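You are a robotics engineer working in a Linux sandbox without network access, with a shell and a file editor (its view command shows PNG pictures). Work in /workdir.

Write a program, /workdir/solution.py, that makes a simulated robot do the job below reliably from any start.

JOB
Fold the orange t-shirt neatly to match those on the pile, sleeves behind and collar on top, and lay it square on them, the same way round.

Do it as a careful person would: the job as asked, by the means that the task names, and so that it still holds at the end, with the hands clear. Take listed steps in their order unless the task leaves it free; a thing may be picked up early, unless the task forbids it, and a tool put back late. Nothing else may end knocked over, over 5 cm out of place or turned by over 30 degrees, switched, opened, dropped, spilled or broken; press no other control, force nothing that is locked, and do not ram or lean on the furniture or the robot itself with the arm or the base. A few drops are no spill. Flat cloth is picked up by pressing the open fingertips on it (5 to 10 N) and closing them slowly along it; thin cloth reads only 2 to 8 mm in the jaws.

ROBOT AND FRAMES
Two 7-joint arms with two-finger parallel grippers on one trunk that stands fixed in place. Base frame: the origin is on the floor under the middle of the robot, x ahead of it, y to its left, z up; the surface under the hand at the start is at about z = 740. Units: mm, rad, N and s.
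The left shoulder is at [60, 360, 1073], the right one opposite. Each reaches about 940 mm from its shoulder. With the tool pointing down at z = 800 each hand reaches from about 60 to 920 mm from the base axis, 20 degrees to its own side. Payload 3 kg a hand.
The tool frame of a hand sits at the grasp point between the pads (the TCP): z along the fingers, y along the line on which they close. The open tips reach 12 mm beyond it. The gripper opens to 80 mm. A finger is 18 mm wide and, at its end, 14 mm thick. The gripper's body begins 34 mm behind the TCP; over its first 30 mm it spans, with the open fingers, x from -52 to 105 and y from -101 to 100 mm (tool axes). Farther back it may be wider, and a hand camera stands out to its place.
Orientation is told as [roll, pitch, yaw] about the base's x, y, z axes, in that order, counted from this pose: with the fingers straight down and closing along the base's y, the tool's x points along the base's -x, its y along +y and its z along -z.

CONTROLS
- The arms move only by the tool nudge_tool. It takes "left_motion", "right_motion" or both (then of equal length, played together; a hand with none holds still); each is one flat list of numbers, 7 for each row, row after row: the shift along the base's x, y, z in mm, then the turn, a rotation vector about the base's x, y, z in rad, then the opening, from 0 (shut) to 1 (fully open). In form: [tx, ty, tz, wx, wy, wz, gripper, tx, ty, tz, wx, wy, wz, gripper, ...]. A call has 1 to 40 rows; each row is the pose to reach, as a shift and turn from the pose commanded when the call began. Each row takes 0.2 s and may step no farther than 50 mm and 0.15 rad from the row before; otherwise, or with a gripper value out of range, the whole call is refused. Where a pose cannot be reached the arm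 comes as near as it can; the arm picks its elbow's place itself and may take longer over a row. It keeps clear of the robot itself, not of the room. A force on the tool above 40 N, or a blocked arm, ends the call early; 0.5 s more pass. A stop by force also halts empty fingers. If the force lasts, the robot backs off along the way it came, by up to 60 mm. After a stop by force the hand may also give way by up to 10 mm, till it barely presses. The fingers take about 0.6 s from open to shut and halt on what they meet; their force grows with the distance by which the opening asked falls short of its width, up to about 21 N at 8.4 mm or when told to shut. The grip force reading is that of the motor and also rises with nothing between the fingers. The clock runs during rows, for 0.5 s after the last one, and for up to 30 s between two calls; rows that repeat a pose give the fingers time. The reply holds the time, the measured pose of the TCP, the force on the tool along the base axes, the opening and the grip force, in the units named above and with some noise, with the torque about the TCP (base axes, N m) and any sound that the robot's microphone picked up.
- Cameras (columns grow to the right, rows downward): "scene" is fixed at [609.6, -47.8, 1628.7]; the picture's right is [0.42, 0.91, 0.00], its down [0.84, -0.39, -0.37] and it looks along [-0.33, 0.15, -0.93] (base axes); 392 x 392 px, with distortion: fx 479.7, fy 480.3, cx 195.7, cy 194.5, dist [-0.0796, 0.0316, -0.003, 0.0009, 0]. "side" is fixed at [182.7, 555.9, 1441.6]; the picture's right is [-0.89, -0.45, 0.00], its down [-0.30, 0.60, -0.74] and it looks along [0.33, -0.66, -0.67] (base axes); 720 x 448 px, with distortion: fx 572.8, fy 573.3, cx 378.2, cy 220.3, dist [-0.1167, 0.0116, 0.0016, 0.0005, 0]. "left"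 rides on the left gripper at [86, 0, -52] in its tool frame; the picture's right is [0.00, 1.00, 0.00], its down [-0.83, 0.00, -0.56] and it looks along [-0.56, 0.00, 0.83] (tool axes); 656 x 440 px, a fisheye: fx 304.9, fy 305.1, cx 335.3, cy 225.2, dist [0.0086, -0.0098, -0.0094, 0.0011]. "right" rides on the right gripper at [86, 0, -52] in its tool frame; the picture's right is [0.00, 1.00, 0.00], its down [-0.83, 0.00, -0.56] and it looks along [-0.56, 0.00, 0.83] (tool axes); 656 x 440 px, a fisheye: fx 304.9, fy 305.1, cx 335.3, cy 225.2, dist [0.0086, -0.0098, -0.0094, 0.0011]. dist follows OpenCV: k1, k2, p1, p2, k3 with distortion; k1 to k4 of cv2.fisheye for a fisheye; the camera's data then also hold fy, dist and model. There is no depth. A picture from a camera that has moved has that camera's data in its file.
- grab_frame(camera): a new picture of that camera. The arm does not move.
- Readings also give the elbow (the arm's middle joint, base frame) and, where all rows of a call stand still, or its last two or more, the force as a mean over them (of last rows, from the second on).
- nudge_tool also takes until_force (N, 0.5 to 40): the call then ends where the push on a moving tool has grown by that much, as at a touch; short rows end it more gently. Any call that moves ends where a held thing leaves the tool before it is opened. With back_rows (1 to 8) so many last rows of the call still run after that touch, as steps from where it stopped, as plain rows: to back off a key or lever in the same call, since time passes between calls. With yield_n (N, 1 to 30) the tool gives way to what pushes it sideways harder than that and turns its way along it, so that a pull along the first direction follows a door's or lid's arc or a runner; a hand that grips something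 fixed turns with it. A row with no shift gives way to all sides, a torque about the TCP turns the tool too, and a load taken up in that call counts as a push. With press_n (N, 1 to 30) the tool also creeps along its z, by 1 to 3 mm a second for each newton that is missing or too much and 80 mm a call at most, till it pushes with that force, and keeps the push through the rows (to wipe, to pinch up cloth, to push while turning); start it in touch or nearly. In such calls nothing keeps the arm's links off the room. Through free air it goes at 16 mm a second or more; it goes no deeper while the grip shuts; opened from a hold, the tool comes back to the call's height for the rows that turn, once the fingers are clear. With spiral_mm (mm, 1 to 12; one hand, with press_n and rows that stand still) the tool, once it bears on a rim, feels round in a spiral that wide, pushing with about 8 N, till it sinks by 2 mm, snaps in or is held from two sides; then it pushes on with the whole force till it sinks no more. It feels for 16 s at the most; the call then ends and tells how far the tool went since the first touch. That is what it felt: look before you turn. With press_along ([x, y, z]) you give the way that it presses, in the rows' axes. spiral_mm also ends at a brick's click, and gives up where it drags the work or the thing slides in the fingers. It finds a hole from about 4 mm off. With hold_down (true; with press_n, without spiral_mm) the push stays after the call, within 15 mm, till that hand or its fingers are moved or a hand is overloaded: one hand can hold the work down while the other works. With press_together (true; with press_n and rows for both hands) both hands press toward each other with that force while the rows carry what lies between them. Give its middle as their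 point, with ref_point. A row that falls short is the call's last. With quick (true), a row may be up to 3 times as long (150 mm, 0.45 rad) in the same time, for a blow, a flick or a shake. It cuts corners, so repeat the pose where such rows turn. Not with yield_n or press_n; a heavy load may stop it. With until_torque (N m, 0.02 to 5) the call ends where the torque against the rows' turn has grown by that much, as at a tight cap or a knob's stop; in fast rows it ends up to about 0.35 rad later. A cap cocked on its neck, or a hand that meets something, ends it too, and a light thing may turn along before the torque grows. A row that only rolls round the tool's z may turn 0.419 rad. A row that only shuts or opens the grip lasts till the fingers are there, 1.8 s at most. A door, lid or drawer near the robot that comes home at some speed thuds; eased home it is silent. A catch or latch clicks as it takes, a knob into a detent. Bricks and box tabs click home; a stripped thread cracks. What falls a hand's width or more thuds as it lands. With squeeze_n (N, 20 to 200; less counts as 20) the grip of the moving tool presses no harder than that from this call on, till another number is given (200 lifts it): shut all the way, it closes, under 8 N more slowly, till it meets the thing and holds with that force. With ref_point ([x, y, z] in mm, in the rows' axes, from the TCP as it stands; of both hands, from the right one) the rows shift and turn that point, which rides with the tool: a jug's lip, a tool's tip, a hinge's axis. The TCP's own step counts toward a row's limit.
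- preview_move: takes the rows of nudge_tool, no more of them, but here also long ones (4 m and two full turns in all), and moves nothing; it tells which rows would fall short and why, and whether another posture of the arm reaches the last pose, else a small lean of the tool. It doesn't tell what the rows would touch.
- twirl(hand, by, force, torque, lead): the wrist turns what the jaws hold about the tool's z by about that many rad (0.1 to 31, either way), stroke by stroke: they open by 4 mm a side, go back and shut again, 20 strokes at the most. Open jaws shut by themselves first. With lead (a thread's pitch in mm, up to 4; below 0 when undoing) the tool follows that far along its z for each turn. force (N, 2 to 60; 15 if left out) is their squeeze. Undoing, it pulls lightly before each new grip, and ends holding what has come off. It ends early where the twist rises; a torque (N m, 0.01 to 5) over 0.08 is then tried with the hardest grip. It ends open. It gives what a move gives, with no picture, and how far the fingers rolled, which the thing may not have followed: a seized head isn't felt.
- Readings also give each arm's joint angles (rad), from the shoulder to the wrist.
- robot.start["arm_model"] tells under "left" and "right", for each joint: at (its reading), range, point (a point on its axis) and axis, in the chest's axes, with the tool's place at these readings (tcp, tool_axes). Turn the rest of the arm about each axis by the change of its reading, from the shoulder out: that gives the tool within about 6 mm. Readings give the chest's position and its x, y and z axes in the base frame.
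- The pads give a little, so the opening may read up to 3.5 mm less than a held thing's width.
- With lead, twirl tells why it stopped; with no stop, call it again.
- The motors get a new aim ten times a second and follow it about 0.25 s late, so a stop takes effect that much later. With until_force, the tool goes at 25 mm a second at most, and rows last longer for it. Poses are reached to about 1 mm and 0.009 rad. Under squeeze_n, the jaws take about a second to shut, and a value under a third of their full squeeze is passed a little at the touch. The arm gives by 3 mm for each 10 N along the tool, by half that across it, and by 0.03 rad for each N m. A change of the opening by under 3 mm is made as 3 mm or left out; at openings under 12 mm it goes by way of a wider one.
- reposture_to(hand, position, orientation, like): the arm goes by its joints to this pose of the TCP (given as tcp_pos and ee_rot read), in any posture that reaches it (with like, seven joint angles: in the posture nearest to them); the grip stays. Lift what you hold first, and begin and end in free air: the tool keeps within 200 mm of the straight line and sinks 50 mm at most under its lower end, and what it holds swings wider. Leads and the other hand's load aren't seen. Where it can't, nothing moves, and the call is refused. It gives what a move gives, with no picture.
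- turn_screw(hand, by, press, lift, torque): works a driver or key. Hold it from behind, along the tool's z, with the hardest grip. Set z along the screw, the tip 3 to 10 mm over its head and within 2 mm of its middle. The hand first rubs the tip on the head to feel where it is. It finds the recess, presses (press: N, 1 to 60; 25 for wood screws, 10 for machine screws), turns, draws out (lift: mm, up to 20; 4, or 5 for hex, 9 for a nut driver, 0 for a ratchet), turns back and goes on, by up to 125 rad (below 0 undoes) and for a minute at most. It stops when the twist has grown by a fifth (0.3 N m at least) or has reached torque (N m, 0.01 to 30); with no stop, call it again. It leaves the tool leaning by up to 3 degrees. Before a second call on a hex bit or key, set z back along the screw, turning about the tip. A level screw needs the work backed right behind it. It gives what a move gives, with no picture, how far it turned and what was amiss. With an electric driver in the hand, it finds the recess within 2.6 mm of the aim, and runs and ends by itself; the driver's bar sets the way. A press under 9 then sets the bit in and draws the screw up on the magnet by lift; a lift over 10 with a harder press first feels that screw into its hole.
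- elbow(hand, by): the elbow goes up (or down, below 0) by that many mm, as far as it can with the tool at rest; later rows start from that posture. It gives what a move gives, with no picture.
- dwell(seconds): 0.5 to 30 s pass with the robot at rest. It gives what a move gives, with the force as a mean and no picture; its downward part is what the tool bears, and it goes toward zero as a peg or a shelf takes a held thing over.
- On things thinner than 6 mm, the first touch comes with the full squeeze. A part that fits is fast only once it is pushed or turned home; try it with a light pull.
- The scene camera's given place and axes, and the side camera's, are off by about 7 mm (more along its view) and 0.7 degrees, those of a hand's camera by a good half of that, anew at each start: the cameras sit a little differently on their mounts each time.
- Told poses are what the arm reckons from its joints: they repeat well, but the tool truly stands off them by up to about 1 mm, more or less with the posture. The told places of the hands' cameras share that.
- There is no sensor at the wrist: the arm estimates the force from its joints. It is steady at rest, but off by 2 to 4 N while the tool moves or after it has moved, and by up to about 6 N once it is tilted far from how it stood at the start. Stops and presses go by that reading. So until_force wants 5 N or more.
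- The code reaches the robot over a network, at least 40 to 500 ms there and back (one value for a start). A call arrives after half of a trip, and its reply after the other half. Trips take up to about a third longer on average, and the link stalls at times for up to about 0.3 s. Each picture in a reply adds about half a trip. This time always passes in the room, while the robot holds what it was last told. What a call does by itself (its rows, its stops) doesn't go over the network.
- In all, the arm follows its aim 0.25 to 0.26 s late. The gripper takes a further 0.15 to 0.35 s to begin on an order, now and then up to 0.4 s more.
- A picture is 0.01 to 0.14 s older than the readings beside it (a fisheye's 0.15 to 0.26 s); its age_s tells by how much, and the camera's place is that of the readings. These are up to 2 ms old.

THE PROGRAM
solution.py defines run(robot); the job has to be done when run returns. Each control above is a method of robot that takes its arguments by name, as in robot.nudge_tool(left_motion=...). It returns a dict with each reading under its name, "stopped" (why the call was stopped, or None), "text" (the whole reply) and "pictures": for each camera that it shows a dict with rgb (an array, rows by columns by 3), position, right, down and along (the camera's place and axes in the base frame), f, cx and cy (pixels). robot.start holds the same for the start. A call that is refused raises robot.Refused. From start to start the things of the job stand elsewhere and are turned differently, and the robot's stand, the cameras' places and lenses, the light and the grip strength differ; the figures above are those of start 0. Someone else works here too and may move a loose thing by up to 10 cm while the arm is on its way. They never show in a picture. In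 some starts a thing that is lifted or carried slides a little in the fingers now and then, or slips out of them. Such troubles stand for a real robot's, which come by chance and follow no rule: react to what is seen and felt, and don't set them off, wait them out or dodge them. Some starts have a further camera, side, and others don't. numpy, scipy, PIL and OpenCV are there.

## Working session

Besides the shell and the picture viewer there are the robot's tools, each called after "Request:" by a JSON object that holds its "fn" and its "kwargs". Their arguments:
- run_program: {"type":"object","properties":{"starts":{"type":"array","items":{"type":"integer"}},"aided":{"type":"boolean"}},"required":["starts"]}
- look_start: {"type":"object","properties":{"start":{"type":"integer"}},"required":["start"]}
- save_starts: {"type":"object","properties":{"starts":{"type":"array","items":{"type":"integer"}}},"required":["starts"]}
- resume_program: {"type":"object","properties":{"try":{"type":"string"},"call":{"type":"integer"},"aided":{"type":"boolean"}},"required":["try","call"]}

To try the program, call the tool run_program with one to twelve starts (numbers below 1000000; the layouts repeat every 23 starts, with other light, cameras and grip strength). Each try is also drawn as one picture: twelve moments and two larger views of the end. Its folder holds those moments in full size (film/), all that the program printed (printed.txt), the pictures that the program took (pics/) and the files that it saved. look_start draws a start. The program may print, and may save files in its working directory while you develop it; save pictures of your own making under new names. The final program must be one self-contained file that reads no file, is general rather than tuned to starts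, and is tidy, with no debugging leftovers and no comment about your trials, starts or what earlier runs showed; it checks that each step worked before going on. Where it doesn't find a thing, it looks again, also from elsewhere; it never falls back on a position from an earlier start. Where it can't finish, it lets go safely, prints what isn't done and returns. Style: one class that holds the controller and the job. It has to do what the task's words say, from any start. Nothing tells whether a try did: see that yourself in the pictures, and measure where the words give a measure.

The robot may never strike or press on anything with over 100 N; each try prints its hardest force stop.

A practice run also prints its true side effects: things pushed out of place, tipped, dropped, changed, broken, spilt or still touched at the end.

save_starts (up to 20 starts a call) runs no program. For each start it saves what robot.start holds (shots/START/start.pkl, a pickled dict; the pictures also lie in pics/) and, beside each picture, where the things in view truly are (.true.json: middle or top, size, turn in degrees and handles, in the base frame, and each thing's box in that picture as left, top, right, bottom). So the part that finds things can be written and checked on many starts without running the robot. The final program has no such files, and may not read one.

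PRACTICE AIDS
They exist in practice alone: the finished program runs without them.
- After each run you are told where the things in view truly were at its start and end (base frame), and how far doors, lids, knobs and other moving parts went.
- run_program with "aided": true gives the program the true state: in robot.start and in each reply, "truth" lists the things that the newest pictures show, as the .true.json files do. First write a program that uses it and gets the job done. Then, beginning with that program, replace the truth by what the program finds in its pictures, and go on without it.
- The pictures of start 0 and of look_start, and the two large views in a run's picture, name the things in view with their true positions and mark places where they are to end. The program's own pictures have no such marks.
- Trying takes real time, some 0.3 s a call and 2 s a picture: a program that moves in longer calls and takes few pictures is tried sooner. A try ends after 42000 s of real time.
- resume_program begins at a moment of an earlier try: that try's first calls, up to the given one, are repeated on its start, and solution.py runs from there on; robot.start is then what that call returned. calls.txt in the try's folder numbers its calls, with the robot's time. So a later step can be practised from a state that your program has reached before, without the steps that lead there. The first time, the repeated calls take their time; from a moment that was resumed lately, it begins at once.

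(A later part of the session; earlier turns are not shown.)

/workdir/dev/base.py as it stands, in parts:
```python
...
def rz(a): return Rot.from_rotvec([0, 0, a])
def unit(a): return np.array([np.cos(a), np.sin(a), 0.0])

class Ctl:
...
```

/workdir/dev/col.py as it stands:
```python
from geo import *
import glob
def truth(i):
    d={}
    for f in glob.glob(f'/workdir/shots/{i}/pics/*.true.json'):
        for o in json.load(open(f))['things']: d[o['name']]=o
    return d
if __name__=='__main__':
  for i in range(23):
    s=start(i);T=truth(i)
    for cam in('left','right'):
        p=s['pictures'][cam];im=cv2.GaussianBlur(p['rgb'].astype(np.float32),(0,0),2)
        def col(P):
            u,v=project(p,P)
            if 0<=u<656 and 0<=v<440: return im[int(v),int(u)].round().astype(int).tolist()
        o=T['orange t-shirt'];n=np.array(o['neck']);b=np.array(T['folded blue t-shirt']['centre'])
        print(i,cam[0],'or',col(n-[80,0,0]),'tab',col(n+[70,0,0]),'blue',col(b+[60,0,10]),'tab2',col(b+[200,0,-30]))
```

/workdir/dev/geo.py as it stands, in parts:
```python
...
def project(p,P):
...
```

```bash
cd /workdir; cat > dev/core.py <<'E'
"""Fold a t-shirt that lies face down and lay it, face up, on the pile beside it."""
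from types import SimpleNamespace

import cv2
import numpy as np
from scipy.optimize import least_squares
from scipy.spatial import cKDTree
from scipy.spatial.transform import Rotation

HANDS = ("left", "right")
SIDE = {"left": 1, "right": -1}
UP = np.array([0.0, 0.0, 1.0])
TOOL_DOWN = np.diag([-1.0, 1.0, -1.0])      # tool axes at zero roll, pitch and yaw
CAMERA = np.array([86.3, 0.0, -52.0])       # hand camera, tool frame
CAMERA_TILT = np.radians(34.2)
PADS = np.array([[-4.5, -46.5, 6.6], [-4.5, 46.5, 6.6]])  # middles of the open pads, tool frame
OPEN = 80.0
TIP = 12.0
TABLE = 740.0

# Half a t-shirt, from the middle of the hem round to the neck: (along, across).
PATTERN = np.array([[0, 166.4], [260, 165], [247, 201], [347, 252.3], [408, 140],
                    [434, 68], [449, 53], [437, 28], [434.5, 0]])


class Trouble(Exception):
    pass


def heading(angle):
    return np.array([np.cos(angle), np.sin(angle)])


def yaw(angle):
    return Rotation.from_rotvec(angle * UP)


def at(xy, z):
    return np.array([xy[0], xy[1], z], float)


def ease(t):
    t = np.clip(t, 0, 1)
    return t * t * (3 - 2 * t)


def frame(origin, angle, **more):
    """A frame on the table: u runs toward the collar, v to its left."""
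    axes = np.array([heading(angle), heading(angle + np.pi / 2)])
    origin = np.array(origin, float)
    return SimpleNamespace(origin=origin, angle=angle, u=axes[0], v=axes[1],
                           world=lambda p: origin + np.asarray(p) @ axes,
                           local=lambda p: (np.asarray(p) - origin) @ axes.T, **more)


def polygon_distance(points, polygon):
    """Signed distance from a clockwise or anticlockwise polygon, positive outside."""
    a, b = polygon, np.roll(polygon, -1, axis=0)
    edge, rel = b - a, points[:, None] - a
    t = np.clip((rel * edge).sum(2) / (edge ** 2).sum(1), 0, 1)
    gap = np.linalg.norm(rel - t[..., None] * edge, axis=2).min(1)
    spans = (a[:, 1] > points[:, 1:]) != (b[:, 1] > points[:, 1:])
    crossing = a[:, 0] + rel[..., 1] * edge[:, 0] / np.where(edge[:, 1] == 0, 1e-9, edge[:, 1])
    inside = (spans & (points[:, :1] < crossing)).sum(1) % 2 == 1
    return np.where(inside, -gap, gap)


def balanced(rgb):
    """The picture's colour shares, with the table top made grey."""
    image = cv2.GaussianBlur(rgb.astype(np.float32), (0, 0), 0.8)
    sample = image[20:290:4, 60:600:4].reshape(-1, 3)
    high, low = sample.max(1), sample.min(1)
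    grey = sample[(high > 60) & (high - low < 0.33 * high)]
    if len(grey) > 200:
        image /= np.median(grey / grey[:, 1:2], axis=0)
    return (image / (image.sum(2, keepdims=True) + 12)).transpose(2, 0, 1)


def orange(rgb):
    r, g, b = balanced(rgb)
    return (r - b > 0.17) & (g - b > 0.085) & (r - g > 0.06)


def blue(rgb):
    r, g, b = balanced(rgb)
    return (b - r > 0.11) & (b - g > 0.06)


def rays(picture, pixels):
    matrix = np.array([[picture["f"], 0, picture["cx"]], [0, picture["fy"], picture["cy"]], [0, 0, 1]])
    flat = cv2.fisheye.undistortPoints(np.ascontiguousarray(pixels, float).reshape(-1, 1, 2), matrix,
                                       np.asarray(picture["dist"], float))[:, 0]
    way = flat[:, :1] * picture["right"] + flat[:, 1:] * picture["down"] + picture["along"]
    return way / np.linalg.norm(way, axis=1, keepdims=True)


def pad_pixels(rgb):
    """Middles of the two dark pads of the open gripper, or None where they don't stand out."""
    image = cv2.GaussianBlur(rgb.astype(np.float32), (0, 0), 1.2)
    found, areas, colour = [], [], None
    for left in (160, 412):
        patch = image[290:400, left:left + 100]
        shade = cv2.blur(patch.max(2), (25, 35))[25:70, 25:75]
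        row, col = np.array(np.unravel_index(shade.argmin(), shade.shape)) + 25
        if colour is None:
            colour = np.median(patch[row - 12:row + 12, col - 12:col + 12].reshape(-1, 3), axis=0)
        dark = ((patch - colour).max(2) < 10 + 0.3 * colour.max()).astype(np.uint8)
        dark = cv2.morphologyEx(dark, cv2.MORPH_OPEN, np.ones((7, 7), np.uint8))
        _, labels, stats, middles = cv2.connectedComponentsWithStats(dark)
        found.append(middles[labels[row, col]] + [left, 290])
        areas.append(stats[labels[row, col], cv2.CC_STAT_AREA])
    if min(areas) > 1700 and max(areas) < 2700 and max(areas) < 1.08 * min(areas):
        return np.array(found)
    return None


def fit_box(points, angle):
    """Measure a folded garment from its outline; the origin is the middle of the edge opposite the collar."""
    origin = points.mean(0)
    for _ in range(5):
        box = frame(origin, angle)
        u, v = box.local(points).T
        (u0, u1), (v0, v1) = np.percentile(u, [1, 99.5]), np.percentile(v, [2, 98])
        middle = (v0 + v1) / 2
        flank = (u > u0 + 25) & (u < u1 - 45)
        foot = (np.abs(v - middle) < (v1 - v0) / 2 - 22) & (u < (u0 + u1) / 2)
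        picks = (flank & (v > middle), flank & (v < middle))
        if min(picks[0].sum(), picks[1].sum(), foot.sum()) < 8:
            return None
        left, right = (np.polyfit(u[pick] - u0, v[pick], 1) for pick in picks)
        near = np.polyfit(v[foot] - middle, u[foot], 1)
        origin = box.world([near[1], (left[1] + right[1]) / 2])
        angle += np.arctan((left[0] + right[0]) / 2)
    u, v = frame(origin, angle).local(points).T
    length = np.sort(u)[-3]
    widths = np.polyval(left - right, [0, length])
    tips = [v[np.argmax(np.where(side * v > 15, u, -np.inf))] for side in (1, -1)]
    beyond = np.maximum(np.abs(v) - np.interp(u, [0, length], widths) / 2, -u)
    return frame(origin, angle, length=length, width=widths.mean(), taper=widths[1] - widths[0],
                 skew=np.arctan(near[0]), collar=np.mean(tips), jut=np.sort(beyond)[-3], outline=points)


class ShirtFolder:
    def __init__(self, robot):
        self.robot = robot
        self.reading = robot.start
        self.aim = {}
        for hand in HANDS:
            self.aim[hand] = (*self.measured(hand), self.reading[hand + "_grip_width"])
        self.mount_errors = {hand: [] for hand in HANDS}
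        self.scale = None
        self.pile = None
        self.pile_top = TABLE + 42

    # ---------------------------------------------------------------- motion

    def measured(self, hand):
        return (np.array(self.reading[hand + "_tcp_pos"], float),
                Rotation.from_euler("xyz", self.reading[hand + "_ee_rot"]))

    def in_reach(self, hand, place, turn):
        """The turn, leant as little as it takes for the wrist to be within the arm's reach."""
        out = place - np.array([60.0, 360.0 * SIDE[hand], 1073.0])
        axis = np.cross(UP, out) / np.linalg.norm(out[:2])

        def wrist(lean):
            fingers = (Rotation.from_rotvec(lean * axis) * turn).apply(-UP)
            flange = out - 207 * fingers
            across = flange - (flange @ fingers) * fingers
            return np.linalg.norm(flange - 88 * across / np.linalg.norm(across))

        lean = 0.0
        while wrist(lean) < 222 and lean < 0.7:
            lean += 0.004
        while wrist(lean) > 695 and lean > -0.7:
            lean -= 0.004
        return Rotation.from_rotvec(lean * axis) * turn

    def play(self, paths, **options):
        """Run rows of (place, turn, opening in mm) for one hand or both."""
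        count = len(next(iter(paths.values())))
        for first in range(0, count, 40):
            motions = {}
            for hand, path in paths.items():
                place, turn, _ = self.aim[hand]
                motions[hand + "_motion"] = [
                    float(x) for p, r, opening in path[first:first + 40]
                    for x in (*(p - place), *(r * turn.inv()).as_rotvec(), np.clip(opening / OPEN, 0, 1))]
            self.reading = self.robot.nudge_tool(**motions, **options)
            missed = 0.0
            for hand, path in paths.items():
                place, turn, opening = path[first:first + 40][-1]
                now = self.measured(hand)
                gap = np.linalg.norm(now[0] - place)
                exact = gap < 5 and not options and not self.reading["stopped"]
                self.aim[hand] = (place, turn, opening) if exact else (*now, opening)
                missed = max(missed, gap)
            if self.reading["stopped"]:
                raise Trouble(str(self.reading["stopped"]))
            if missed > 25 and not options:
                raise Trouble("a hand fell short of its place")

    def follow(self, curves, step=45.0):
        """Move the hands along curves, t in 0..1 -> (place, turn, opening), in as few rows as are allowed."""
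        count = 2
        while True:
            paths, longest = {}, 0.0
            for hand, curve in curves.items():
                path = [curve(t) for t in np.linspace(0, 1, count + 1)[1:]]
                paths[hand] = [(p, self.in_reach(hand, p, r), opening) for p, r, opening in path]
                for (p0, r0, _), (p1, r1, _) in zip([self.aim[hand]] + paths[hand], paths[hand]):
                    longest = max(longest, np.linalg.norm(p1 - p0) / step, (r1 * r0.inv()).magnitude() / 0.14)
            if longest <= 1:
                return self.play(paths)
            if count > 120:
                raise Trouble("no smooth path")
            count = max(count + 1, int(count * min(longest, 3)))

    def line(self, hand, place=None, turn=None, opening=None, hop=0.0):
        """A straight curve from the hand's aim; it first rises, and last sinks, by hop."""
        p0, r0, opening0 = self.aim[hand]
        p1 = p0 if place is None else place
        r1 = r0 if turn is None else turn
        a0, a1 = r0.as_euler("xyz"), r1.as_euler("xyz")

        def curve(t):
            s = t + 0.12 * t * (1 - t) * 4 * t
            return (p0 + s * (p1 - p0) + hop * np.sin(np.pi * s) * UP,
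                    Rotation.from_euler("xyz", a0 + s * (a1 - a0)), opening0 if opening is None else opening)
        return curve

    def go(self, step=48.0, hop=0.0, **goals):
        self.follow({hand: self.line(hand, *goal, hop=hop) for hand, goal in goals.items()}, step)

    # ---------------------------------------------------------------- seeing

    def picture(self, hand):
        """A picture of the hand's camera, its place corrected by where the pads show in it."""
        picture = dict(self.robot.grab_frame(camera=hand)["pictures"][hand])
        return self.corrected(hand, picture)

    def corrected(self, hand, picture):
        axes = self.measured(hand)[1].as_matrix() @ TOOL_DOWN
        pixels = pad_pixels(picture["rgb"]) if self.reading[hand + "_grip_width"] > OPEN - 1 else None
        if pixels is not None:
            across = [np.eye(3) - np.outer(way, way) for way in rays(picture, pixels) @ axes]
            error = np.linalg.solve(sum(across), sum(a @ pad for a, pad in zip(across, PADS))) - CAMERA
            if np.linalg.norm(error) < 15:
                self.mount_errors[hand].append(error)
        if self.mount_errors[hand]:
            picture["position"] = picture["position"] + axes @ np.median(self.mount_errors[hand], axis=0)
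        return picture

    def outline(self, picture, colour, z):
        """The free outline of the largest patch of a colour on the table, as points at height z."""
        mask = cv2.morphologyEx(colour(picture["rgb"]).astype(np.uint8), cv2.MORPH_OPEN, np.ones((3, 3), np.uint8))
        mask = cv2.resize(mask, None, fx=2, fy=2, interpolation=cv2.INTER_NEAREST)
        contours = cv2.findContours(mask, cv2.RETR_EXTERNAL, cv2.CHAIN_APPROX_NONE)[0]
        for contour in sorted(contours, key=cv2.contourArea, reverse=True):
            if cv2.contourArea(contour) < 3000:
                break
            pixels = contour[::3, 0] / 2 - 0.25
            col, row = (pixels - [picture["cx"], picture["cy"]]).T
            pad = 0.5 * self.reading[picture_hand(picture, self) + "_grip_width"] * 2.9
            clear = (row < 68) | ((np.abs(col) < pad - 36) & (row < 170)) | ((np.abs(col) > pad + 110) & (row < 130))
            free = clear & (pixels[:, 1] > 2) & (pixels[:, 0] < mask.shape[1] / 2 - 4) & (np.hypot(col, row) < 318)
            if free.sum() < 20:
                continue
            way = rays(picture, pixels[free])
            way = way[way[:, 2] < -0.25]
            points = (picture["position"] + way * (z - picture["position"][2]) / way[:, 2:])[:, :2]
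            if len(points) >= 20 and 200 < points[:, 0].mean() < 950:
                return points
        return None

    def viewpoint(self, target, height, back, beside=0.0):
        """The hand's pose for its camera to look down on a point of the table from behind."""
        turn = Rotation.from_euler("y", CAMERA_TILT - np.arctan2(back, height) - 0.13)
        eye = at(target + [-back, beside], TABLE + height)
        return eye - turn.apply(TOOL_DOWN @ CAMERA), turn, OPEN

    def fit_shirt(self, points, guess, folded=()):
        """Fit the pattern, less the sides that are folded in, to an outline."""
        points = points[::max(1, len(points) // 250)]

        def build(x):
            scale = x[3] if self.scale is None else self.scale
            half = PATTERN * scale
            shirt = frame(x[:2], x[2], half=half, scale=scale,
                          creases={side: x[4 + 2 * k:6 + 2 * k] for k, side in enumerate(folded)})
            local = shirt.local(points)
            gap = polygon_distance(local, np.vstack([half, half[-2::-1] * [1, -1]]))
            for side, (low, high) in shirt.creases.items():
                gap = np.maximum(gap, side * local[:, 1] - low - (high - low) * local[:, 0] / half[-1, 0])
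            return shirt, gap

        middle = guess.local(points).mean(0)
        start = [*guess.origin, guess.angle, 1.0] + [95.0, 95.0] * len(folded)
        best = None
        for shift in ([0, 0], middle - [255, -40 * sum(folded)]):
            start[:2] = guess.world(shift)
            fit = least_squares(lambda x: np.append(build(x)[1], 20 * (x[3] - 1)), start, loss="soft_l1", f_scale=2,
                                x_scale=[1, 1, 0.005, 0.005] + [1, 1] * len(folded), max_nfev=40)
            if best is None or fit.cost < best.cost:
                best = fit
            if np.percentile(np.abs(best.fun), 90) < 4:
                break
        shirt, gap = build(best.x)
        shirt.misfit, shirt.jut = np.percentile(np.abs(gap), 90), np.sort(gap)[-3]
        return shirt

    def survey(self, middle, size, z, pile_too=False):
        """Look down on the shirt with the left hand and return its outline."""
        height = 230 + 0.5 * size
        goals = {"left": self.viewpoint(middle, height, 0.3 * size, 40)}
        if pile_too:
            goals["right"] = self.viewpoint(self.pile_middle, 380, 50)
        else:
            goals["right"] = (at([max(middle[0] - 60, 420), middle[1] - 290], TABLE + 240), yaw(0), OPEN)
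        self.go(hop=20, **goals)
        picture = self.picture("left")
        if pile_too:
            self.measure_pile(self.picture("right"))
        return self.outline(picture, orange, z)

    def measure_pile(self, picture):
        points = self.outline(picture, blue, self.pile_top - 8)
        angle = np.radians(cv2.minAreaRect(points.astype(np.float32))[2])
        self.pile = fit_box(points, (angle + np.pi / 4) % (np.pi / 2) - np.pi / 4)
        self.pile_middle = self.pile.world([self.pile.length / 2, 0])

    def drift(self, hand, outline, z):
        """How far the cloth below the hand lies from where the outline has it."""
        seen = self.outline(self.picture(hand), orange, z)
        if seen is None:
            raise Trouble("the cloth is not under the hand")
        seen = seen[np.linalg.norm(seen - self.aim[hand][0][:2], axis=1) < 150]
        if len(seen) < 20:
            raise Trouble("the cloth's edge is not under the hand")
        dense = np.vstack([outline + f * np.clip(np.roll(outline, -1, axis=0) - outline, -4, 4) for f in (0, .33, .67)])
        tree = cKDTree(dense)
        fit = least_squares(lambda x: np.append(tree.query(seen - x)[0], 0.15 * x), [0.5, 0.5], loss="soft_l1",
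                            f_scale=2, diff_step=None, max_nfev=30)
        self.note("drift", hand, fit.x.round(1), np.percentile(fit.fun[:-2], 80).round(1), len(seen))
        if np.linalg.norm(fit.x) > 20 or np.percentile(fit.fun[:-2], 80) > 6:
            raise Trouble("the cloth has moved")
        return fit.x

    def note(self, *what):
        pass

    # ---------------------------------------------------------------- handling cloth

    def pinch(self, grips, outline, thickness, press=8.0):
        """Pinch up the cloth's edge: one finger stays on the cloth, the other comes in over the table."""
        for grip in grips.values():
            grip.turn = yaw(grip.yaw)
            grip.way = np.append(grip.outward, 0)

        def over(grip, height):
            turn = Rotation.from_rotvec(grip.roll * np.cross(UP, grip.way)) * grip.turn
            return (at(grip.edge + grip.outward * (grip.span / 2 - grip.bite), TABLE + TIP + height), turn, grip.span)

        self.go(hop=20, **{hand: over(grip, 55) for hand, grip in grips.items()})
        for hand, grip in grips.items():
            grip.drift = self.drift(hand, outline, TABLE + thickness / 2 + 1)
            grip.edge = grip.edge + grip.drift
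        self.go(step=25, **{hand: over(grip, thickness + 3) for hand, grip in grips.items()})
        paths = {}
        for hand, grip in grips.items():
            place, turn, _ = self.aim[hand]
            openings = [grip.span] * 5 + list(np.linspace(grip.span, 12, 7)[1:]) + [0]
            paths[hand] = [(place - grip.way * (grip.span - max(o, 4)) / 2, turn, o) for o in openings]
            paths[hand] += paths[hand][-1:] * 3
        self.play(paths, press_n=press)
        self.after_pinch(grips)
        for hand in grips:
            if self.reading[hand + "_grip_width"] < 0.8:
                raise Trouble("the fingers closed on nothing")

    def after_pinch(self, grips):
        pass

    def fold_over(self, grips):
        """Carry the pinched edges over the crease and lay them down."""
        def arc(hand, grip):
            start, turn, _ = self.aim[hand]
            end = at(grip.goal + grip.drift, TABLE + TIP + grip.landing)
            rise = 0.36 * np.linalg.norm(end - start)
            axis = np.cross(UP, np.append(grip.onward, 0))

            def curve(t):
                s = (1 - np.cos(np.pi * t)) / 2
                lean = Rotation.from_rotvec(axis * grip.lean * ease(2 * s - 1))
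                return (start + s * (end - start) + rise * np.sin(np.pi * t) ** 1.3 * UP,
                        lean * yaw(grip.yaw + s * (grip.end_yaw - grip.yaw)), 0.0)
            return curve

        self.follow({hand: arc(hand, grip) for hand, grip in grips.items()}, step=30)
        self.let_go({hand: grip.onward for hand, grip in grips.items()})

    def let_go(self, onward):
        """Open the fingers and stroke the edge that stood between them down."""
        self.play({hand: [(*self.aim[hand][:2], 26.0)] for hand in onward})

        def stroke(hand):
            start, turn, opening = self.aim[hand]
            return lambda t: (start + at(onward[hand] * 45 * min(1, 1.5 * t), 55 * max(0, 2 * t - 1) ** 2), turn, opening)

        self.follow({hand: stroke(hand) for hand in onward}, step=30)

    # ---------------------------------------------------------------- the job

    def fold_side(self, shirt, outline, side, crease, roll=0.0, lean=0.0):
        hem_corner, _, cuff_low, cuff_tip = shirt.half[:4]
        along = (cuff_tip - cuff_low) / np.linalg.norm(cuff_tip - cuff_low)
        slant = np.arctan2(along[1], along[0])
        spots = {"right" if side > 0 else "left": (hem_corner + [22, 0], 0.0, 14),
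                 "left" if side > 0 else "right": (cuff_tip - 28 * along, slant, 14 if not shirt.creases else 20)}
        grips = {}
        for hand, (edge, slant, landing) in spots.items():
            outward = np.array([-np.sin(slant), np.cos(slant)])
            held = edge - 14 * outward
            line = np.interp(held[0], [0, shirt.half[-1, 0]], crease)
            grips[hand] = SimpleNamespace(
                edge=shirt.world(edge * [1, side]), outward=shirt.world(outward * [1, side]) - shirt.origin,
                yaw=shirt.angle + side * slant, end_yaw=shirt.angle - side * slant, span=34.0, bite=14.0, roll=roll,
                goal=shirt.world([held[0], side * (2 * line - held[1] + 10)]), landing=landing, lean=lean,
                onward=shirt.world([outward[0], -side * outward[1]]) - shirt.origin)
        self.pinch(grips, outline, 3)
        self.fold_over(grips)

    def fold_hem(self, strip, roll=0.0, lean=0.0, span=40.0, bite=18.0):
        crease = strip.length - self.pile.length - 2
        grips = {}
        for hand, side in SIDE.items():
            across = side * (strip.width / 2 - 19)
            grips[hand] = SimpleNamespace(
                edge=strip.world([across * np.tan(strip.skew), across]), outward=-strip.u, span=span, bite=bite,
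                yaw=strip.angle - side * np.pi / 2, end_yaw=strip.angle - side * np.pi / 2, roll=roll,
                goal=strip.world([2 * crease - bite - 14, across]), landing=26, lean=lean, onward=strip.u)
        self.pinch(grips, strip.outline, 6)
        self.fold_over(grips)

    def pick_bundle(self, bundle, roll=0.0, span=50.0, bite=24.0):
        grip = SimpleNamespace(edge=bundle.origin, outward=-bundle.u, span=span, bite=bite, roll=roll,
                               yaw=bundle.angle + np.pi / 2)
        self.pinch({"right": grip}, bundle.outline, 10)
        start, turn, _ = self.aim["right"]
        hang = bundle.length - bite
        self.follow({"right": lambda t: (start + at(bundle.u * 0.6 * hang * ease(t), (hang + 70) * np.sin(t * np.pi / 2)),
                                         yaw(grip.yaw), 0.0)}, step=35)
        return hang

    def carry(self, hang):
        pile = self.pile
        goal = at(pile.world([pile.length + 30, 0]), self.pile_top + TIP + hang + 25)
        self.go(right=(goal, yaw(pile.angle - np.pi / 2)))

    def lay(self, hang, bite=24.0, lean=0.0):
        pile = self.pile
        top = self.pile_top + TIP
        turn = yaw(pile.angle - np.pi / 2)
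        knots = np.array([[pile.length + 30, hang + 25], [pile.length + 30, hang - 28], [pile.length - 30, hang - 34],
                          [bite + 45, 38], [bite, 14]])
        run = np.append(0, np.cumsum(np.linalg.norm(np.diff(knots, axis=0), axis=1)))

        def curve(t):
            u, z = (np.interp(t * run[-1], run, knots[:, k]) for k in (0, 1))
            tilt = Rotation.from_rotvec(np.append(-pile.v, 0) * lean * ease(2 * t - 1))
            return at(pile.world([u, 0]), top + z), tilt * turn, 0.0

        self.follow({"right": curve}, step=22)

    def first_look(self):
        found = {}
        for colour in (orange, blue):
            seen = [self.outline(self.corrected(hand, dict(self.robot.start["pictures"][hand])), colour, TABLE + 3)
                    for hand in HANDS]
            found[colour] = [points for points in seen if points is not None]
        self.pile_middle = np.vstack(found[blue]).mean(0) if found[blue] else np.array([470.0, -400.0])
        points = np.vstack(found[orange])
        guess = self.fit_shirt(points, frame([points[:, 0].max() - 450, points[:, 1].mean()], 0.0))
        outline = self.survey(guess.world([230, 0]), 480, TABLE + 2, pile_too=True)
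        shirt = self.fit_shirt(outline, guess)
        self.scale = shirt.scale
        return shirt, outline


def picture_hand(picture, job):
    return min(HANDS, key=lambda hand: np.linalg.norm(picture["position"] - job.measured(hand)[0]))
E
cat > dev/dbg.py <<'E'

import time as _time
class Log:
    def __init__(s, r): s._r = r; s.start = r.start; s.Refused = r.Refused; s.t0 = _time.time(); s.n = 0; s.truth = r.start.get('truth')
    def __getattr__(s, name):
        f = getattr(s._r, name)
        def g(**kw):
            L = f(**kw); s.n += 1
            if L.get('truth'): s.truth = L['truth']
            if name == 'nudge_tool':
                hs = [h for h in HANDS if h + '_motion' in kw]
                print('#%d t=%.1f real=%.0f rows=%d' % (s.n, L['time'], _time.time() - s.t0, len(kw[hs[0] + '_motion']) // 7), L['stopped'] or '',
                      *['| %s %s r%s Fz%.1f w%.1f g%.0f j%s' % (h[0], L[h + '_tcp_pos'], np.degrees(L[h + '_ee_rot']).round().astype(int).tolist(), L[h + '_wrist_force'][2], L[h + '_grip_width'], L[h + '_grip_force'], np.round(L[h + '_joint angles'], 1).tolist()) for h in hs])
                extra = [l for l in L['text'].split('\n') if not l.startswith(('time:', 'left_', 'right_', 'chest', 'left joints', 'right joints'))]
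                if extra: print('   TEXT', extra)
            else: print('#%d' % s.n, name, kw if name == 'grab_frame' else '')
            return L
        return g
def desc(o):
    return None if o is None else {k: ({a: b.round(1).tolist() for a, b in v.items()} if isinstance(v, dict) else np.round(np.degrees(v) if k in ('angle', 'skew') else v, 3 if k == 'scale' else 1).tolist()) for k, v in vars(o).items() if k not in ('u', 'v', 'world', 'local', 'outline', 'half')}
def tr(robot):
    for t in robot.truth or []: print('   TRUTH', {k: v for k, v in t.items() if k != 'box'})
E
cat > dev/e3.py <<'E'

class Job(ShirtFolder):
    def note(s, *w): print('  ', *w)
    def after_pinch(s, grips):
        for h in grips: s.robot.grab_frame(camera=h)

def run(robot):
    robot = Log(robot); j = Job(robot)
    B = robot.start['left_tcp_pos'][2] > 1020
    d = np.radians
    print('variant B' if B else 'variant A')
    shirt, outline = j.first_look(); print(desc(shirt), desc(j.pile), j.mount_errors); tr(robot)
    w = j.pile.width - 3
    j.fold_side(shirt, outline, 1, [w / 2, w / 2], roll=0, lean=d(15) if B else 0)
    outline = j.survey(shirt.world([225, -30]), 480, TABLE + 3)
    shirt = j.fit_shirt(outline, shirt, (1,)); print(desc(shirt)); tr(robot)
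    j.fold_side(shirt, outline, -1, (w - shirt.creases[1] + w / 2) / 2, roll=d(6), lean=d(15) if B else 0)
    strip = fit_box(j.survey(shirt.world([225, 0]), 460, TABLE + 4), shirt.angle); print(desc(strip)); tr(robot)
    j.fold_hem(strip, roll=d(8) if B else 0, bite=18 if B else 22, span=40 if B else 30)
    bundle = fit_box(j.survey(strip.world([335, 0]), 260, TABLE + 8, pile_too=True), strip.angle); print(desc(bundle), desc(j.pile)); tr(robot)
    j.go(left=(at([560, bundle.origin[1] + 400], 930), yaw(d(-90)) * Rotation.from_euler('y', -0.55)))
    hang = j.pick_bundle(bundle, roll=d(6) if B else 0)
    for c in ('left', 'right', 'scene'): robot.grab_frame(camera=c)
    tr(robot)
    j.carry(hang)
    for c in ('left', 'right', 'side'): robot.grab_frame(camera=c)
    j.lay(hang)
    for c in ('left', 'right', 'side'): robot.grab_frame(camera=c)
    j.let_go({'right': -j.pile.u})
    j.go(right=j.viewpoint(j.pile_middle, 380, 50), hop=30)
    p = j.picture('right'); robot.grab_frame(camera='left'); robot.grab_frame(camera='side'); tr(robot)
    done = fit_box(j.outline(p, orange, j.pile_top + 8), j.pile.angle); print(desc(done), j.pile.local(done.origin))
E
cat > dev/mock.py <<'E'
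"""Kinematic stand-in for the robot, only to catch coding errors."""
import sys,numpy as np,cv2,pickle,time
sys.path.insert(0,'/workdir/dev')
from geo import project,start
from col import truth
from scipy.spatial.transform import Rotation as Rot
DOWN=np.diag([-1.,1,-1])
half=np.array([[0,166.4],[260,165],[247,201],[347,252.3],[408,140],[434,68],[449,53],[437,28],[434.5,0]])
T=np.vstack([half,half[-2::-1]*[1,-1]])
def clip(P,p,n):
    out=[]
    for a,b in zip(P,np.roll(P,-1,0)):
        da,db=(a-p)@n,(b-p)@n
        if da<=0: out.append(a)
        if da*db<0: out.append(a+(b-a)*da/(da-db))
    return np.array(out)
def R2(a): return np.array([[np.cos(a),np.sin(a)],[-np.sin(a),np.cos(a)]])
class Refused(Exception): pass
class Mock:
    Refused=Refused
    def __init__(s,i,events=None):
        s.s=start(i);t=truth(i);o=t['orange t-shirt'];k=np.array(o['own_corners'])[:,:2]
        O=(k[0]+k[1])/2;ax=np.array(o['neck'][:2])-O
        s.polys=[T@R2(np.arctan2(ax[1],ax[0]))+O];s.z=742
        F=clip(clip(clip(T,np.array([0,94.5]),np.array([0,1])),np.array([0,-94.5]),np.array([0,-1])),np.array([220,0]),np.array([-1,0]))-[334.5,0]
        s.pile=[(F@R2(np.radians(t[n]['yaw']+90))+t[n]['centre'][:2],t[n]['centre'][2]+3,c) for n,c in(('folded green t-shirt',(30,60,30)),('folded blue t-shirt',(35,48,66)))]
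        s.P={h:np.array(s.s[h+'_tcp_pos']) for h in('left','right')};s.R={h:Rot.from_euler('xyz',s.s[h+'_ee_rot']) for h in s.P}
        s.w={h:79.9 for h in s.P};s.t=0;s.held={};s.n=0;s.events=events or {};s.cpu=time.process_time();s.cputot=0
        s.start=s.read();s.start['pictures']={h:s.pic(h) for h in s.P}
    def read(s,stopped=None):
        d={'time':s.t,'stopped':stopped,'text':'time: 0','pictures':{}}
        for h in s.P:
            d[h+'_tcp_pos']=s.P[h].round(1).tolist();d[h+'_ee_rot']=s.R[h].as_euler('xyz').round(3).tolist();d[h+'_wrist_force']=[0,0,0.]
            d[h+'_grip_width']=max(s.w[h],4. if h in s.held else 0);d[h+'_grip_force']=0;d[h+'_joint angles']=[]
        s.cpu=time.process_time()
        return d
    def pic(s,h):
        if h not in s.P: return {}
        p=dict(s.s['pictures'][h]);A=s.R[h].as_matrix()@DOWN
        p.update(position=s.P[h]+A@[86.3,0,-52],right=A@[0,1,0],down=A@[-.827,0,-.562],along=A@[-.562,0,.827])
        yy,xx=np.mgrid[0:440,0:656];a=(xx-p['cx'])/p['f'];b=(yy-p['cy'])/p['fy'];td=np.hypot(a,b)+1e-9;t=td.copy();k=p['dist']
        for _ in range(3): t=td/(1+t**2*(k[0]+t**2*(k[1]+t**2*(k[2]+t**2*k[3]))))
        r=(np.sin(t)*a/td)[...,None]*p['right']+(np.sin(t)*b/td)[...,None]*p['down']+np.cos(t)[...,None]*p['along']
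        im=np.zeros((440,656,3),np.uint8);im[:]=(140,132,115)
        for P,z,c in s.pile+[(P,s.z,(140,85,35)) for P in s.polys]:
            if len(P)<3: continue
            m=np.zeros((2000,1200),np.uint8);cv2.fillPoly(m,[((P+[0,1000])*8).round().astype(np.int32)],1,shift=3)
            l=(z-p['position'][2])/np.minimum(r[...,2],-1e-3)
            im[cv2.remap(m,(p['position'][0]+l*r[...,0]).astype(np.float32),(p['position'][1]+l*r[...,1]+1000).astype(np.float32),0)>0]=c
        for sg in(-1,1):
            u,v=project(p,s.P[h]+A@[-4.5,sg*(6.5+s.w[h]/2),6.6]);cv2.ellipse(im,(int(round(u.item())),int(round(v.item()))),(22,31),0,0,360,(45,38,36),-1)
        im[td>1.1]=0;p['rgb']=im;return p
    def tick(s):
        dt=time.process_time()-s.cpu;s.cputot+=dt;s.t+=dt+0.1;s.n+=1
        if s.n in s.events: s.events[s.n](s)
    def grab_frame(s,camera):
        s.tick();p=s.pic(camera);d=s.read();d['pictures']={camera:p};return d
    def dwell(s,seconds):
        s.tick();s.t+=seconds;return s.read()
    def on(s,xy): return any(len(P)>2 and cv2.pointPolygonTest(P.astype(np.float32),tuple(map(float,xy)),True)>-3 for P in s.polys)
    def nudge_tool(s,left_motion=None,right_motion=None,**kw):
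        s.tick();M={h:np.array(m).reshape(-1,7) for h,m in(('left',left_motion),('right',right_motion)) if m is not None}
        n={len(m) for m in M.values()};assert len(n)==1;n=n.pop();assert 1<=n<=40
        rel={}
        for h,m in M.items():
            z=np.vstack([np.zeros(7),m]);assert np.linalg.norm(np.diff(z[:,:3],axis=0),axis=1).max()<=50,'step'
            r=Rot.from_rotvec(z[:,3:6]);assert (r[1:]*r[:-1].inv()).magnitude().max()<=.15,'turn'
            assert (s.P[h][2]+z[:,2]).min()>750,'table'
            s.P[h]=s.P[h]+m[-1,:3];s.R[h]=r[-1]*s.R[h];w=m[-1,6]*79.9
            if w<1 and s.w[h]>1 and s.P[h][2]<(775 if s.z<770 else 815) and s.on(s.P[h][:2]): s.held[h]=(s.P[h].copy(),s.R[h])
            if w>10 and h in s.held: rel[h]=s.held.pop(h)
            s.w[h]=w
        if len(rel)==2:
            mid=[(a[:2]+s.P[h][:2])/2 for h,(a,_) in rel.items()];d=mid[1]-mid[0];nn=np.array([-d[1],d[0]])/np.linalg.norm(d)
            way=rel['left'][0][:2]-s.P['left'][:2];nn*=np.sign(nn@way)
            if np.linalg.norm(way)>25: s.polys=[clip(P,mid[0]-5*nn,nn) for P in s.polys];s.z+=2
        elif rel:
            (h,(a,r)),=rel.items()
            if np.linalg.norm(a-s.P[h])>10:
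                da=s.R[h].as_euler('xyz')[2]-r.as_euler('xyz')[2]
                s.polys=[(P-a[:2])@R2(da+(np.pi if abs(da)>1.5 else 0))+s.P[h][:2] for P in s.polys];s.z=790 if s.P[h][2]>790 else s.z
        s.t+=.5+.2*n;return s.read()
if __name__=='__main__':
    ns={};exec(open('/workdir/solution.py').read(),ns)
    for i in map(int,sys.argv[1:]):
        m=Mock(i);ns['run'](m);print('== start',i,'time %.1f cpu %.1f calls %d'%(m.t,m.cputot,m.n))
E
cat dev/core.py dev/dbg.py dev/e3.py > solution.py; python3 dev/mock.py 11 | cut -c1-330
```

```text
variant A
#1 t=2.2 real=0 rows=6  | l [428.4, 76.3, 1144.2] r[0, 10, 0] Fz0.0 w79.9 g0 j[] | r [490.2, -384.7, 1042.4] r[0, 19, 0] Fz0.0 w79.9 g0 j[]
#2 grab_frame {'camera': 'left'}
#3 grab_frame {'camera': 'right'}
{'origin': [268.7, 1.7], 'angle': 8.7, 'scale': 1.0, 'creases': {}, 'misfit': 1.0, 'jut': 1.4} {'origin': [264.0, -380.4], 'angle': 0.8, 'length': 228.2, 'width': 189.4, 'taper': 0.3, 'skew': -0.1, 'collar': 1.3, 'jut': 1.0} {'left': [array([ 0.30364165,  0.12910021, -0.06550534]), array([ 0.30364165,  0.12910021, -0.06550534]),
#4 t=6.3 real=0 rows=16  | l [549.3, 289.3, 807.0] r[0, 0, 36] Fz0.0 w34.0 g0 j[] | r [265.0, 172.4, 807.0] r[0, 0, 9] Fz0.0 w34.0 g0 j[]
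#5 grab_frame {'camera': 'right'}
   drift right [-0.5  0.1] 0.6 317
#6 grab_frame {'camera': 'left'}
   drift left [-0.4 -0. ] 0.7 437
#7 t=7.8 real=1 rows=3  | l [548.9, 289.3, 758.0] r[0, 0, 36] Fz0.0 w34.0 g0 j[] | r [264.4, 172.5, 758.0] r[0, 0, 9] Fz0.0 w34.0 g0 j[]
#8 t=11.4 real=1 rows=15  | l [557.7, 277.1, 758.0] r[0, 0, 36] Fz0.0 w4.0 g0 j[] | r [266.7, 157.7, 758.0] r[0, 0, 9] Fz0.0 w4.0 g0 j[]
#9 grab_frame {'camera': 'right'}
#10 grab_frame {'camera': 'left'}
#11 t=15.0 real=1 rows=14  | l [597.5, 20.8, 766.0] r[0, 0, -19] Fz0.0 w4.0 g0 j[] | r [283.3, 48.6, 766.0] r[0, 0, 9] Fz0.0 w4.0 g0 j[]
#12 t=15.8 real=1 rows=1  | l [597.5, 20.8, 766.0] r[0, 0, -19] Fz0.0 w26.0 g0 j[] | r [283.3, 48.6, 766.0] r[0, 0, 9] Fz0.0 w26.0 g0 j[]
#13 t=17.8 real=1 rows=7  | l [583.3, -21.9, 821.0] r[0, 0, -19] Fz0.0 w26.0 g0 j[] | r [290.0, 4.1, 821.0] r[0, 0, 9] Fz0.0 w26.0 g0 j[]
#14 t=20.4 real=1 rows=10  | l [427.9, 45.9, 1144.2] r[0, 10, 0] Fz0.0 w79.9 g0 j[] | r [435.6, -284.2, 980.0] r[0, 0, 0] Fz0.0 w79.9 g0 j[]
#15 grab_frame {'camera': 'left'}
{'origin': [269.0, 1.2], 'angle': 8.7, 'scale': 1.0, 'creases': {1: [95.2, 95.0]}, 'misfit': 1.1, 'jut': 1.8}
#16 t=23.2 real=1 rows=10  | l [316.3, -162.9, 807.0] r[6, 0, 9] Fz0.0 w34.0 g0 j[] | r [622.5, -189.8, 807.0] r[6, 0, -19] Fz0.0 w34.0 g0 j[]
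#17 grab_frame {'camera': 'left'}
   drift left [0.8 0.5] 0.7 316
#18 grab_frame {'camera': 'right'}
   drift right [0.3 0. ] 1.3 445
#19 t=24.7 real=1 rows=3  | l [317.0, -162.4, 758.0] r[6, 0, 9] Fz0.0 w34.0 g0 j[] | r [622.8, -189.8, 758.0] r[6, 0, -19] Fz0.0 w34.0 g0 j[]
#20 t=28.3 real=1 rows=15  | l [314.8, -147.6, 758.0] r[6, 0, 9] Fz0.0 w4.0 g0 j[] | r [627.6, -175.6, 758.0] r[6, 0, -19] Fz0.0 w4.0 g0 j[]
#21 grab_frame {'camera': 'left'}
#22 grab_frame {'camera': 'right'}
#23 t=31.9 real=1 rows=14  | l [297.8, -36.5, 766.0] r[0, 0, 9] Fz0.0 w4.0 g0 j[] | r [589.1, 82.9, 772.0] r[0, 0, 36] Fz0.0 w4.0 g0 j[]
#24 t=32.7 real=1 rows=1  | l [297.8, -36.5, 766.0] r[0, 0, 9] Fz0.0 w26.0 g0 j[] | r [589.1, 82.9, 772.0] r[0, 0, 36] Fz0.0 w26.0 g0 j[]
#25 t=34.7 real=1 rows=7  | l [291.1, 7.9, 821.0] r[0, 0, 9] Fz0.0 w26.0 g0 j[] | r [562.7, 119.4, 827.0] r[0, 0, 36] Fz0.0 w26.0 g0 j[]
#26 t=37.5 real=1 rows=11  | l [429.3, 75.1, 1133.7] r[0, 10, 0] Fz0.0 w79.9 g0 j[] | r [431.4, -254.8, 980.0] r[0, 0, 0] Fz0.0 w79.9 g0 j[]
#27 grab_frame {'camera': 'left'}
{'origin': [268.1, 2.2], 'angle': 8.6, 'length': 450.1, 'width': 188.7, 'taper': 0.9, 'skew': -0.0, 'collar': 3.3, 'jut': 1.1}
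#28 t=41.3 real=2 rows=15  | l [263.7, 77.8, 807.0] r[0, 0, -81] Fz0.0 w30.0 g0 j[] | r [286.3, -71.2, 807.0] r[0, 0, 99] Fz0.0 w30.0 g0 j[]
#29 grab_frame {'camera': 'left'}
   drift left [ 0.7 -0.9] 0.6 264
#30 grab_frame {'camera': 'right'}
   drift right [0.1 1.2] 0.6 258
#31 t=42.7 real=2 rows=3  | l [264.4, 76.9, 761.0] r[0, 0, -81] Fz0.0 w30.0 g0 j[] | r [286.4, -70.0, 761.0] r[0, 0, 99] Fz0.0 w30.0 g0 j[]
#32 t=46.3 real=2 rows=15  | l [277.3, 78.8, 761.0] r[0, 0, -81] Fz0.0 w4.0 g0 j[] | r [299.3, -68.1, 761.0] r[0, 0, 99] Fz0.0 w4.0 g0 j[]
#33 grab_frame {'camera': 'left'}
#34 grab_frame {'camera': 'right'}
#35 t=51.4 real=2 rows=21  | l [656.7, 136.3, 778.0] r[0, 0, -81] Fz0.0 w4.0 g0 j[] | r [678.6, -10.6, 778.0] r[0, 0, 99] Fz0.0 w4.0 g0 j[]
#36 t=52.2 real=2 rows=1  | l [656.7, 136.3, 778.0] r[0, 0, -81] Fz0.0 w26.0 g0 j[] | r [678.6, -10.6, 778.0] r[0, 0, 99] Fz0.0 w26.0 g0 j[]
#37 t=54.2 real=2 rows=7  | l [701.2, 143.0, 833.0] r[0, 0, -81] Fz0.0 w26.0 g0 j[] | r [723.1, -3.9, 833.0] r[0, 0, 99] Fz0.0 w26.0 g0 j[]
#38 t=57.8 real=2 rows=15  | l [591.9, 92.4, 1028.0] r[0, 15, 0] Fz0.0 w79.9 g0 j[] | r [392.4, -378.7, 1042.4] r[0, 19, 0] Fz0.0 w79.9 g0 j[]
#39 grab_frame {'camera': 'left'}
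#40 grab_frame {'camera': 'right'}
{'origin': [482.5, 34.9], 'angle': 8.6, 'length': 231.5, 'width': 188.5, 'taper': -0.2, 'skew': 0.0, 'collar': 1.6, 'jut': 1.1} {'origin': [264.2, -380.4], 'angle': 0.9, 'length': 228.4, 'width': 189.3, 'taper': -0.8, 'skew': -0.0, 'collar': 0.5, 'jut': 1.0}
#41 t=61.7 real=2 rows=15  | l [560.0, 435.0, 930.0] r[0, -32, -90] Fz0.0 w79.9 g0 j[]
#42 t=65.3 real=2 rows=15  | r [481.4, 34.8, 807.0] r[0, 0, 99] Fz0.0 w49.9 g0 j[]
#43 grab_frame {'camera': 'right'}
   drift right [ 0.2 -0.5] 0.7 467
#44 t=66.4 real=2 rows=2  | r [481.6, 34.4, 765.0] r[0, 0, 99] Fz0.0 w49.9 g0 j[]
#45 t=70.0 real=2 rows=15  | r [504.3, 37.8, 765.0] r[0, 0, 99] Fz0.0 w4.0 g0 j[]
#46 grab_frame {'camera': 'right'}
#47 t=73.3 real=2 rows=13  | r [627.4, 56.5, 1042.5] r[0, 0, 99] Fz0.0 w4.0 g0 j[]
#48 grab_frame {'camera': 'left'}
#49 grab_frame {'camera': 'right'}
#50 grab_frame {'camera': 'scene'}
#51 t=79.8 real=3 rows=28  | r [522.5, -376.5, 1026.5] r[0, 0, -89] Fz0.0 w4.0 g0 j[]
#52 grab_frame {'camera': 'left'}
#53 grab_frame {'camera': 'right'}
#54 grab_frame {'camera': 'side'}
#55 t=84.0 real=3 rows=16  | r [288.2, -380.0, 808.0] r[-20, 2, -89] Fz0.0 w4.0 g0 j[]
#56 grab_frame {'camera': 'left'}
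#57 grab_frame {'camera': 'right'}
#58 grab_frame {'camera': 'side'}
#59 t=85.1 real=3 rows=1  | r [288.2, -380.0, 808.0] r[-20, 2, -89] Fz0.0 w26.0 g0 j[]
#60 t=87.1 real=3 rows=7  | r [243.2, -380.7, 863.0] r[-33, 3, -90] Fz0.0 w26.0 g0 j[]
#61 t=90.5 real=3 rows=14  | r [392.7, -378.7, 1042.4] r[0, 19, 0] Fz0.0 w79.9 g0 j[]
#62 grab_frame {'camera': 'right'}
#63 grab_frame {'camera': 'left'}
#64 grab_frame {'camera': 'side'}
{'origin': [266.1, -380.3], 'angle': 0.6, 'length': 232.6, 'width': 188.0, 'taper': -0.6, 'skew': 0.0, 'collar': -0.1, 'jut': 1.0} [1.89447722 0.07770431]
== start 11 time 90.8 cpu 1.2 calls 64
```

```bash
cd /workdir; cat > dev/e2.py <<'E'
def run(robot):
    c = Ctl(robot)
    def pv(tag, **paths):
        args = {}
        for h, p in paths.items():
            rows = []
            for P, R in p:
                rows += list(np.array(P) - c.pos[h]) + list((R * c.rot[h].inv()).as_rotvec()) + [0.3]
            args[h + '_motion'] = [float(v) for v in rows]
        try:
            r = robot.preview_move(**args); print(tag, '->', r['text'][:230].replace('\n', ' / ')); return r
        except robot.Refused as e: print(tag, 'refused', e)
    d = np.radians
    for P, b in (((402, -403), -29), ((379, -379), 1), ((399, -344), 12), ((376, -429), 15), ((397, -381), 23), ((422, -352), 2), ((340, -379), 0)):
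        for lean in (0, -5, -10, -15, -20):
            U = unit(d(b)); C = np.array([*P, 0]); Z = np.array([0, 0, 1.0])
            R = rz(d(b - 90)); L = lambda f: Rot.from_rotvec(-d(lean) * f * unit(d(b + 90)))
            r = pv('pile %s %d lean %d' % (P, b, lean), right=[((500, 50, 1020), rz(d(90))), ((520, -150, 1020), rz(0)), (C + 145 * U + 1020 * Z, R), (C + 85 * U + 970 * Z, R), (C + 0 * U + 890 * Z, L(.5) * R), (C - 50 * U + 835 * Z, L(1) * R), (C - 75 * U + 820 * Z, L(1) * R), (C - 95 * U + 808 * Z, L(1) * R)])
            if 'every row' in r['text']: break
    print({k: v for k, v in r.items()})
E
cat dev/base.py dev/e2.py > solution.py
```

```text
(no output)
```

Request:
{"fn": "run_program", "kwargs": {"starts": [0], "aided": true}}

```text
start 0: the program ran to its end; ended at 1 s after 13 calls; force stops 0; side effects: none; picture: runs/005_start0/film.png
truly, at the start (base frame, mm): orange t-shirt middle [500.0, 109.0, 742.0], its own corners (two of the hem, then the upper outer ends) [[263.0, -50.0, 742.0], [274.0, 283.0, 742.0], [623.0, 358.0, 743.0], [607.0, -147.0, 743.0]], the middle of its top edge [703.0, 103.0, 742.0], 100% lying open; folded blue t-shirt middle [467.0, -339.0, 771.0], turned -69.0 degrees; folded green t-shirt middle [476.0, -331.0, 750.0], turned -71.0 degrees
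truly, at the end (base frame, mm): orange t-shirt middle [500.0, 109.0, 742.0], its own corners (two of the hem, then the upper outer ends) [[263.0, -50.0, 742.0], [274.0, 283.0, 742.0], [623.0, 358.0, 743.0], [607.0, -147.0, 743.0]], the middle of its top edge [703.0, 103.0, 742.0], 100% lying open; folded blue t-shirt middle [467.0, -339.0, 771.0], turned -69.0 degrees; folded green t-shirt middle [476.0, -331.0, 750.0], turned -71.0 degrees
pile (402, -403) -29 lean 0 -> every row is in reach
pile (379, -379) 1 lean 0 -> right hand would fall short: row 7, 8 (row 7: joint 4 at its end (1 is at the shoulder); short by 7.0 mm and 0.0 rad; another posture of the arm reaches the last pose)
pile (379, -379) 1 lean -5 -> right hand would fall short: row 8 (row 8: joint 4 at its end (1 is at the shoulder); short by 9.0 mm and 0.0 rad; another posture of the arm reaches the last pose)
pile (379, -379) 1 lean -10 -> every row is in reach
pile (399, -344) 12 lean 0 -> every row is in reach
pile (376, -429) 15 lean 0 -> every row is in reach
pile (397, -381) 23 lean 0 -> every row is in reach
pile (422, -352) 2 lean 0 -> every row is in reach
pile (340, -379) 0 lean 0 -> right hand would fall short: row 6, 7, 8 (row 6: joint 4 at its end (1 is at the shoulder); short by 45.0 mm and 0.0 rad; no clear posture reaches the last pose from here; it does with the tool turned by [0.0, 0.262, 0.0] rad abou
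pile (340, -379) 0 lean -5 -> right hand would fall short: row 6, 7, 8 (row 6: joint 4 at its end (1 is at the shoulder); short by 14.0 mm and 0.0 rad; another posture of the arm reaches the last pose)
pile (340, -379) 0 lean -10 -> right hand would fall short: row 7, 8 (row 7: joint 4 at its end (1 is at the shoulder); short by 17.0 mm and 0.0 rad; another posture of the arm reaches the last pose)
pile (340, -379) 0 lean -15 -> right hand would fall short: row 8 (row 8: joint 4 at its end (1 is at the shoulder); short by 19.0 mm and 0.0 rad; another posture of the arm reaches the last pose)
pile (340, -379) 0 lean -20 -> every row is in reach
{'stopped': None, 'text': 'every row is in reach', 'every row is in reach': '', 'truth': [{'name': 'orange t-shirt', 'centre': [500.0, 109.0, 742.0], 'corners': [[263.0, -50.0, 742.0], [607.0, -147.0, 743.0], [623.0, 358.0, 743.0], [274.0, 283.0, 742.0]], 'top_z': 749.0, 'own_corners': [[263.0, -50.0, 742.0], [274.0, 283.0, 742.0], [623.0, 358.0, 743.0], [607.0, -147.0, 743.0]], 'lies_open': 1.0, 'neck': [703.0, 103.0, 742.0]}, {'name': 'folded blue t-shirt', 'centre': [467.0, -339.0, 771.0], 'size': [189.0, 229.0, 21.0], 'yaw': -69.0, 'tilt': 0, 'foot_top_z': [761.0, 782.0]}, {'name': 'folded green t-shirt', 'centre': [476.0, -331.0, 750.0], 'size': [189.0, 229.0, 21.0], 'yaw': -71.0, 'tilt': 0, 'foot_top_z': [738.0, 762.0]}], 'pictures': {}}
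```

```bash
cd /workdir; python3 - <<'E'
s=open('dev/core.py').read()
s=s.replace("def in_reach(self, hand, place, turn):","def in_reach(self, hand, place, turn, nearest):").replace("wrist(lean) < 222","wrist(lean) < nearest")
s=s.replace("def follow(self, curves, step=45.0):","def follow(self, curves, step=45.0, nearest=222.0):").replace("self.in_reach(hand, p, r)","self.in_reach(hand, p, r, nearest)")
s=s.replace('''        self.follow({"right": curve}, step=22)
''','''        self.follow({"right": curve}, step=22, nearest=182)

    def release(self):
        start, turn, _ = self.aim["right"]
        self.play({"right": [(start, turn, 50.0)]})
        self.follow({"right": lambda t: (start + 90 * t * UP, turn, 50.0)}, step=30, nearest=0)
''')
open('dev/core.py','w').write(s)
s=open('dev/e3.py').read()
s=s.replace("j.let_go({'right': -j.pile.u})","j.release(); robot.grab_frame(camera='right')")
open('dev/e3.py','w').write(s)
E
cat dev/core.py dev/dbg.py dev/e3.py > solution.py; python3 dev/mock.py 11 1 | cut -c1-200 | grep -A9 -E '^#5[45] '
```

```text
#54 grab_frame {'camera': 'side'}
#55 t=83.9 real=3 rows=16  | r [288.2, -380.0, 808.0] r[-9, 1, -89] Fz0.0 w4.0 g0 j[]
#56 grab_frame {'camera': 'left'}
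#57 grab_frame {'camera': 'right'}
#58 grab_frame {'camera': 'side'}
#59 t=85.0 real=3 rows=1  | r [288.2, -380.0, 808.0] r[-9, 1, -89] Fz0.0 w49.9 g0 j[]
#60 t=86.3 real=3 rows=3  | r [288.2, -380.0, 898.0] r[-9, 1, -89] Fz0.0 w49.9 g0 j[]
#61 grab_frame {'camera': 'right'}
Traceback (most recent call last):
  File "/workdir/dev/mock.py", line 86, in <module>
    m=Mock(i);ns['run'](m);print('== start',i,'time %.1f cpu %.1f calls %d'%(m.t,m.cputot,m.n))
              ~~~~~~~~~^^^
  File "<string>", line 548, in run
  File "<string>", line 233, in go
  File "<string>", line 216, in follow
Trouble: no smooth path
```

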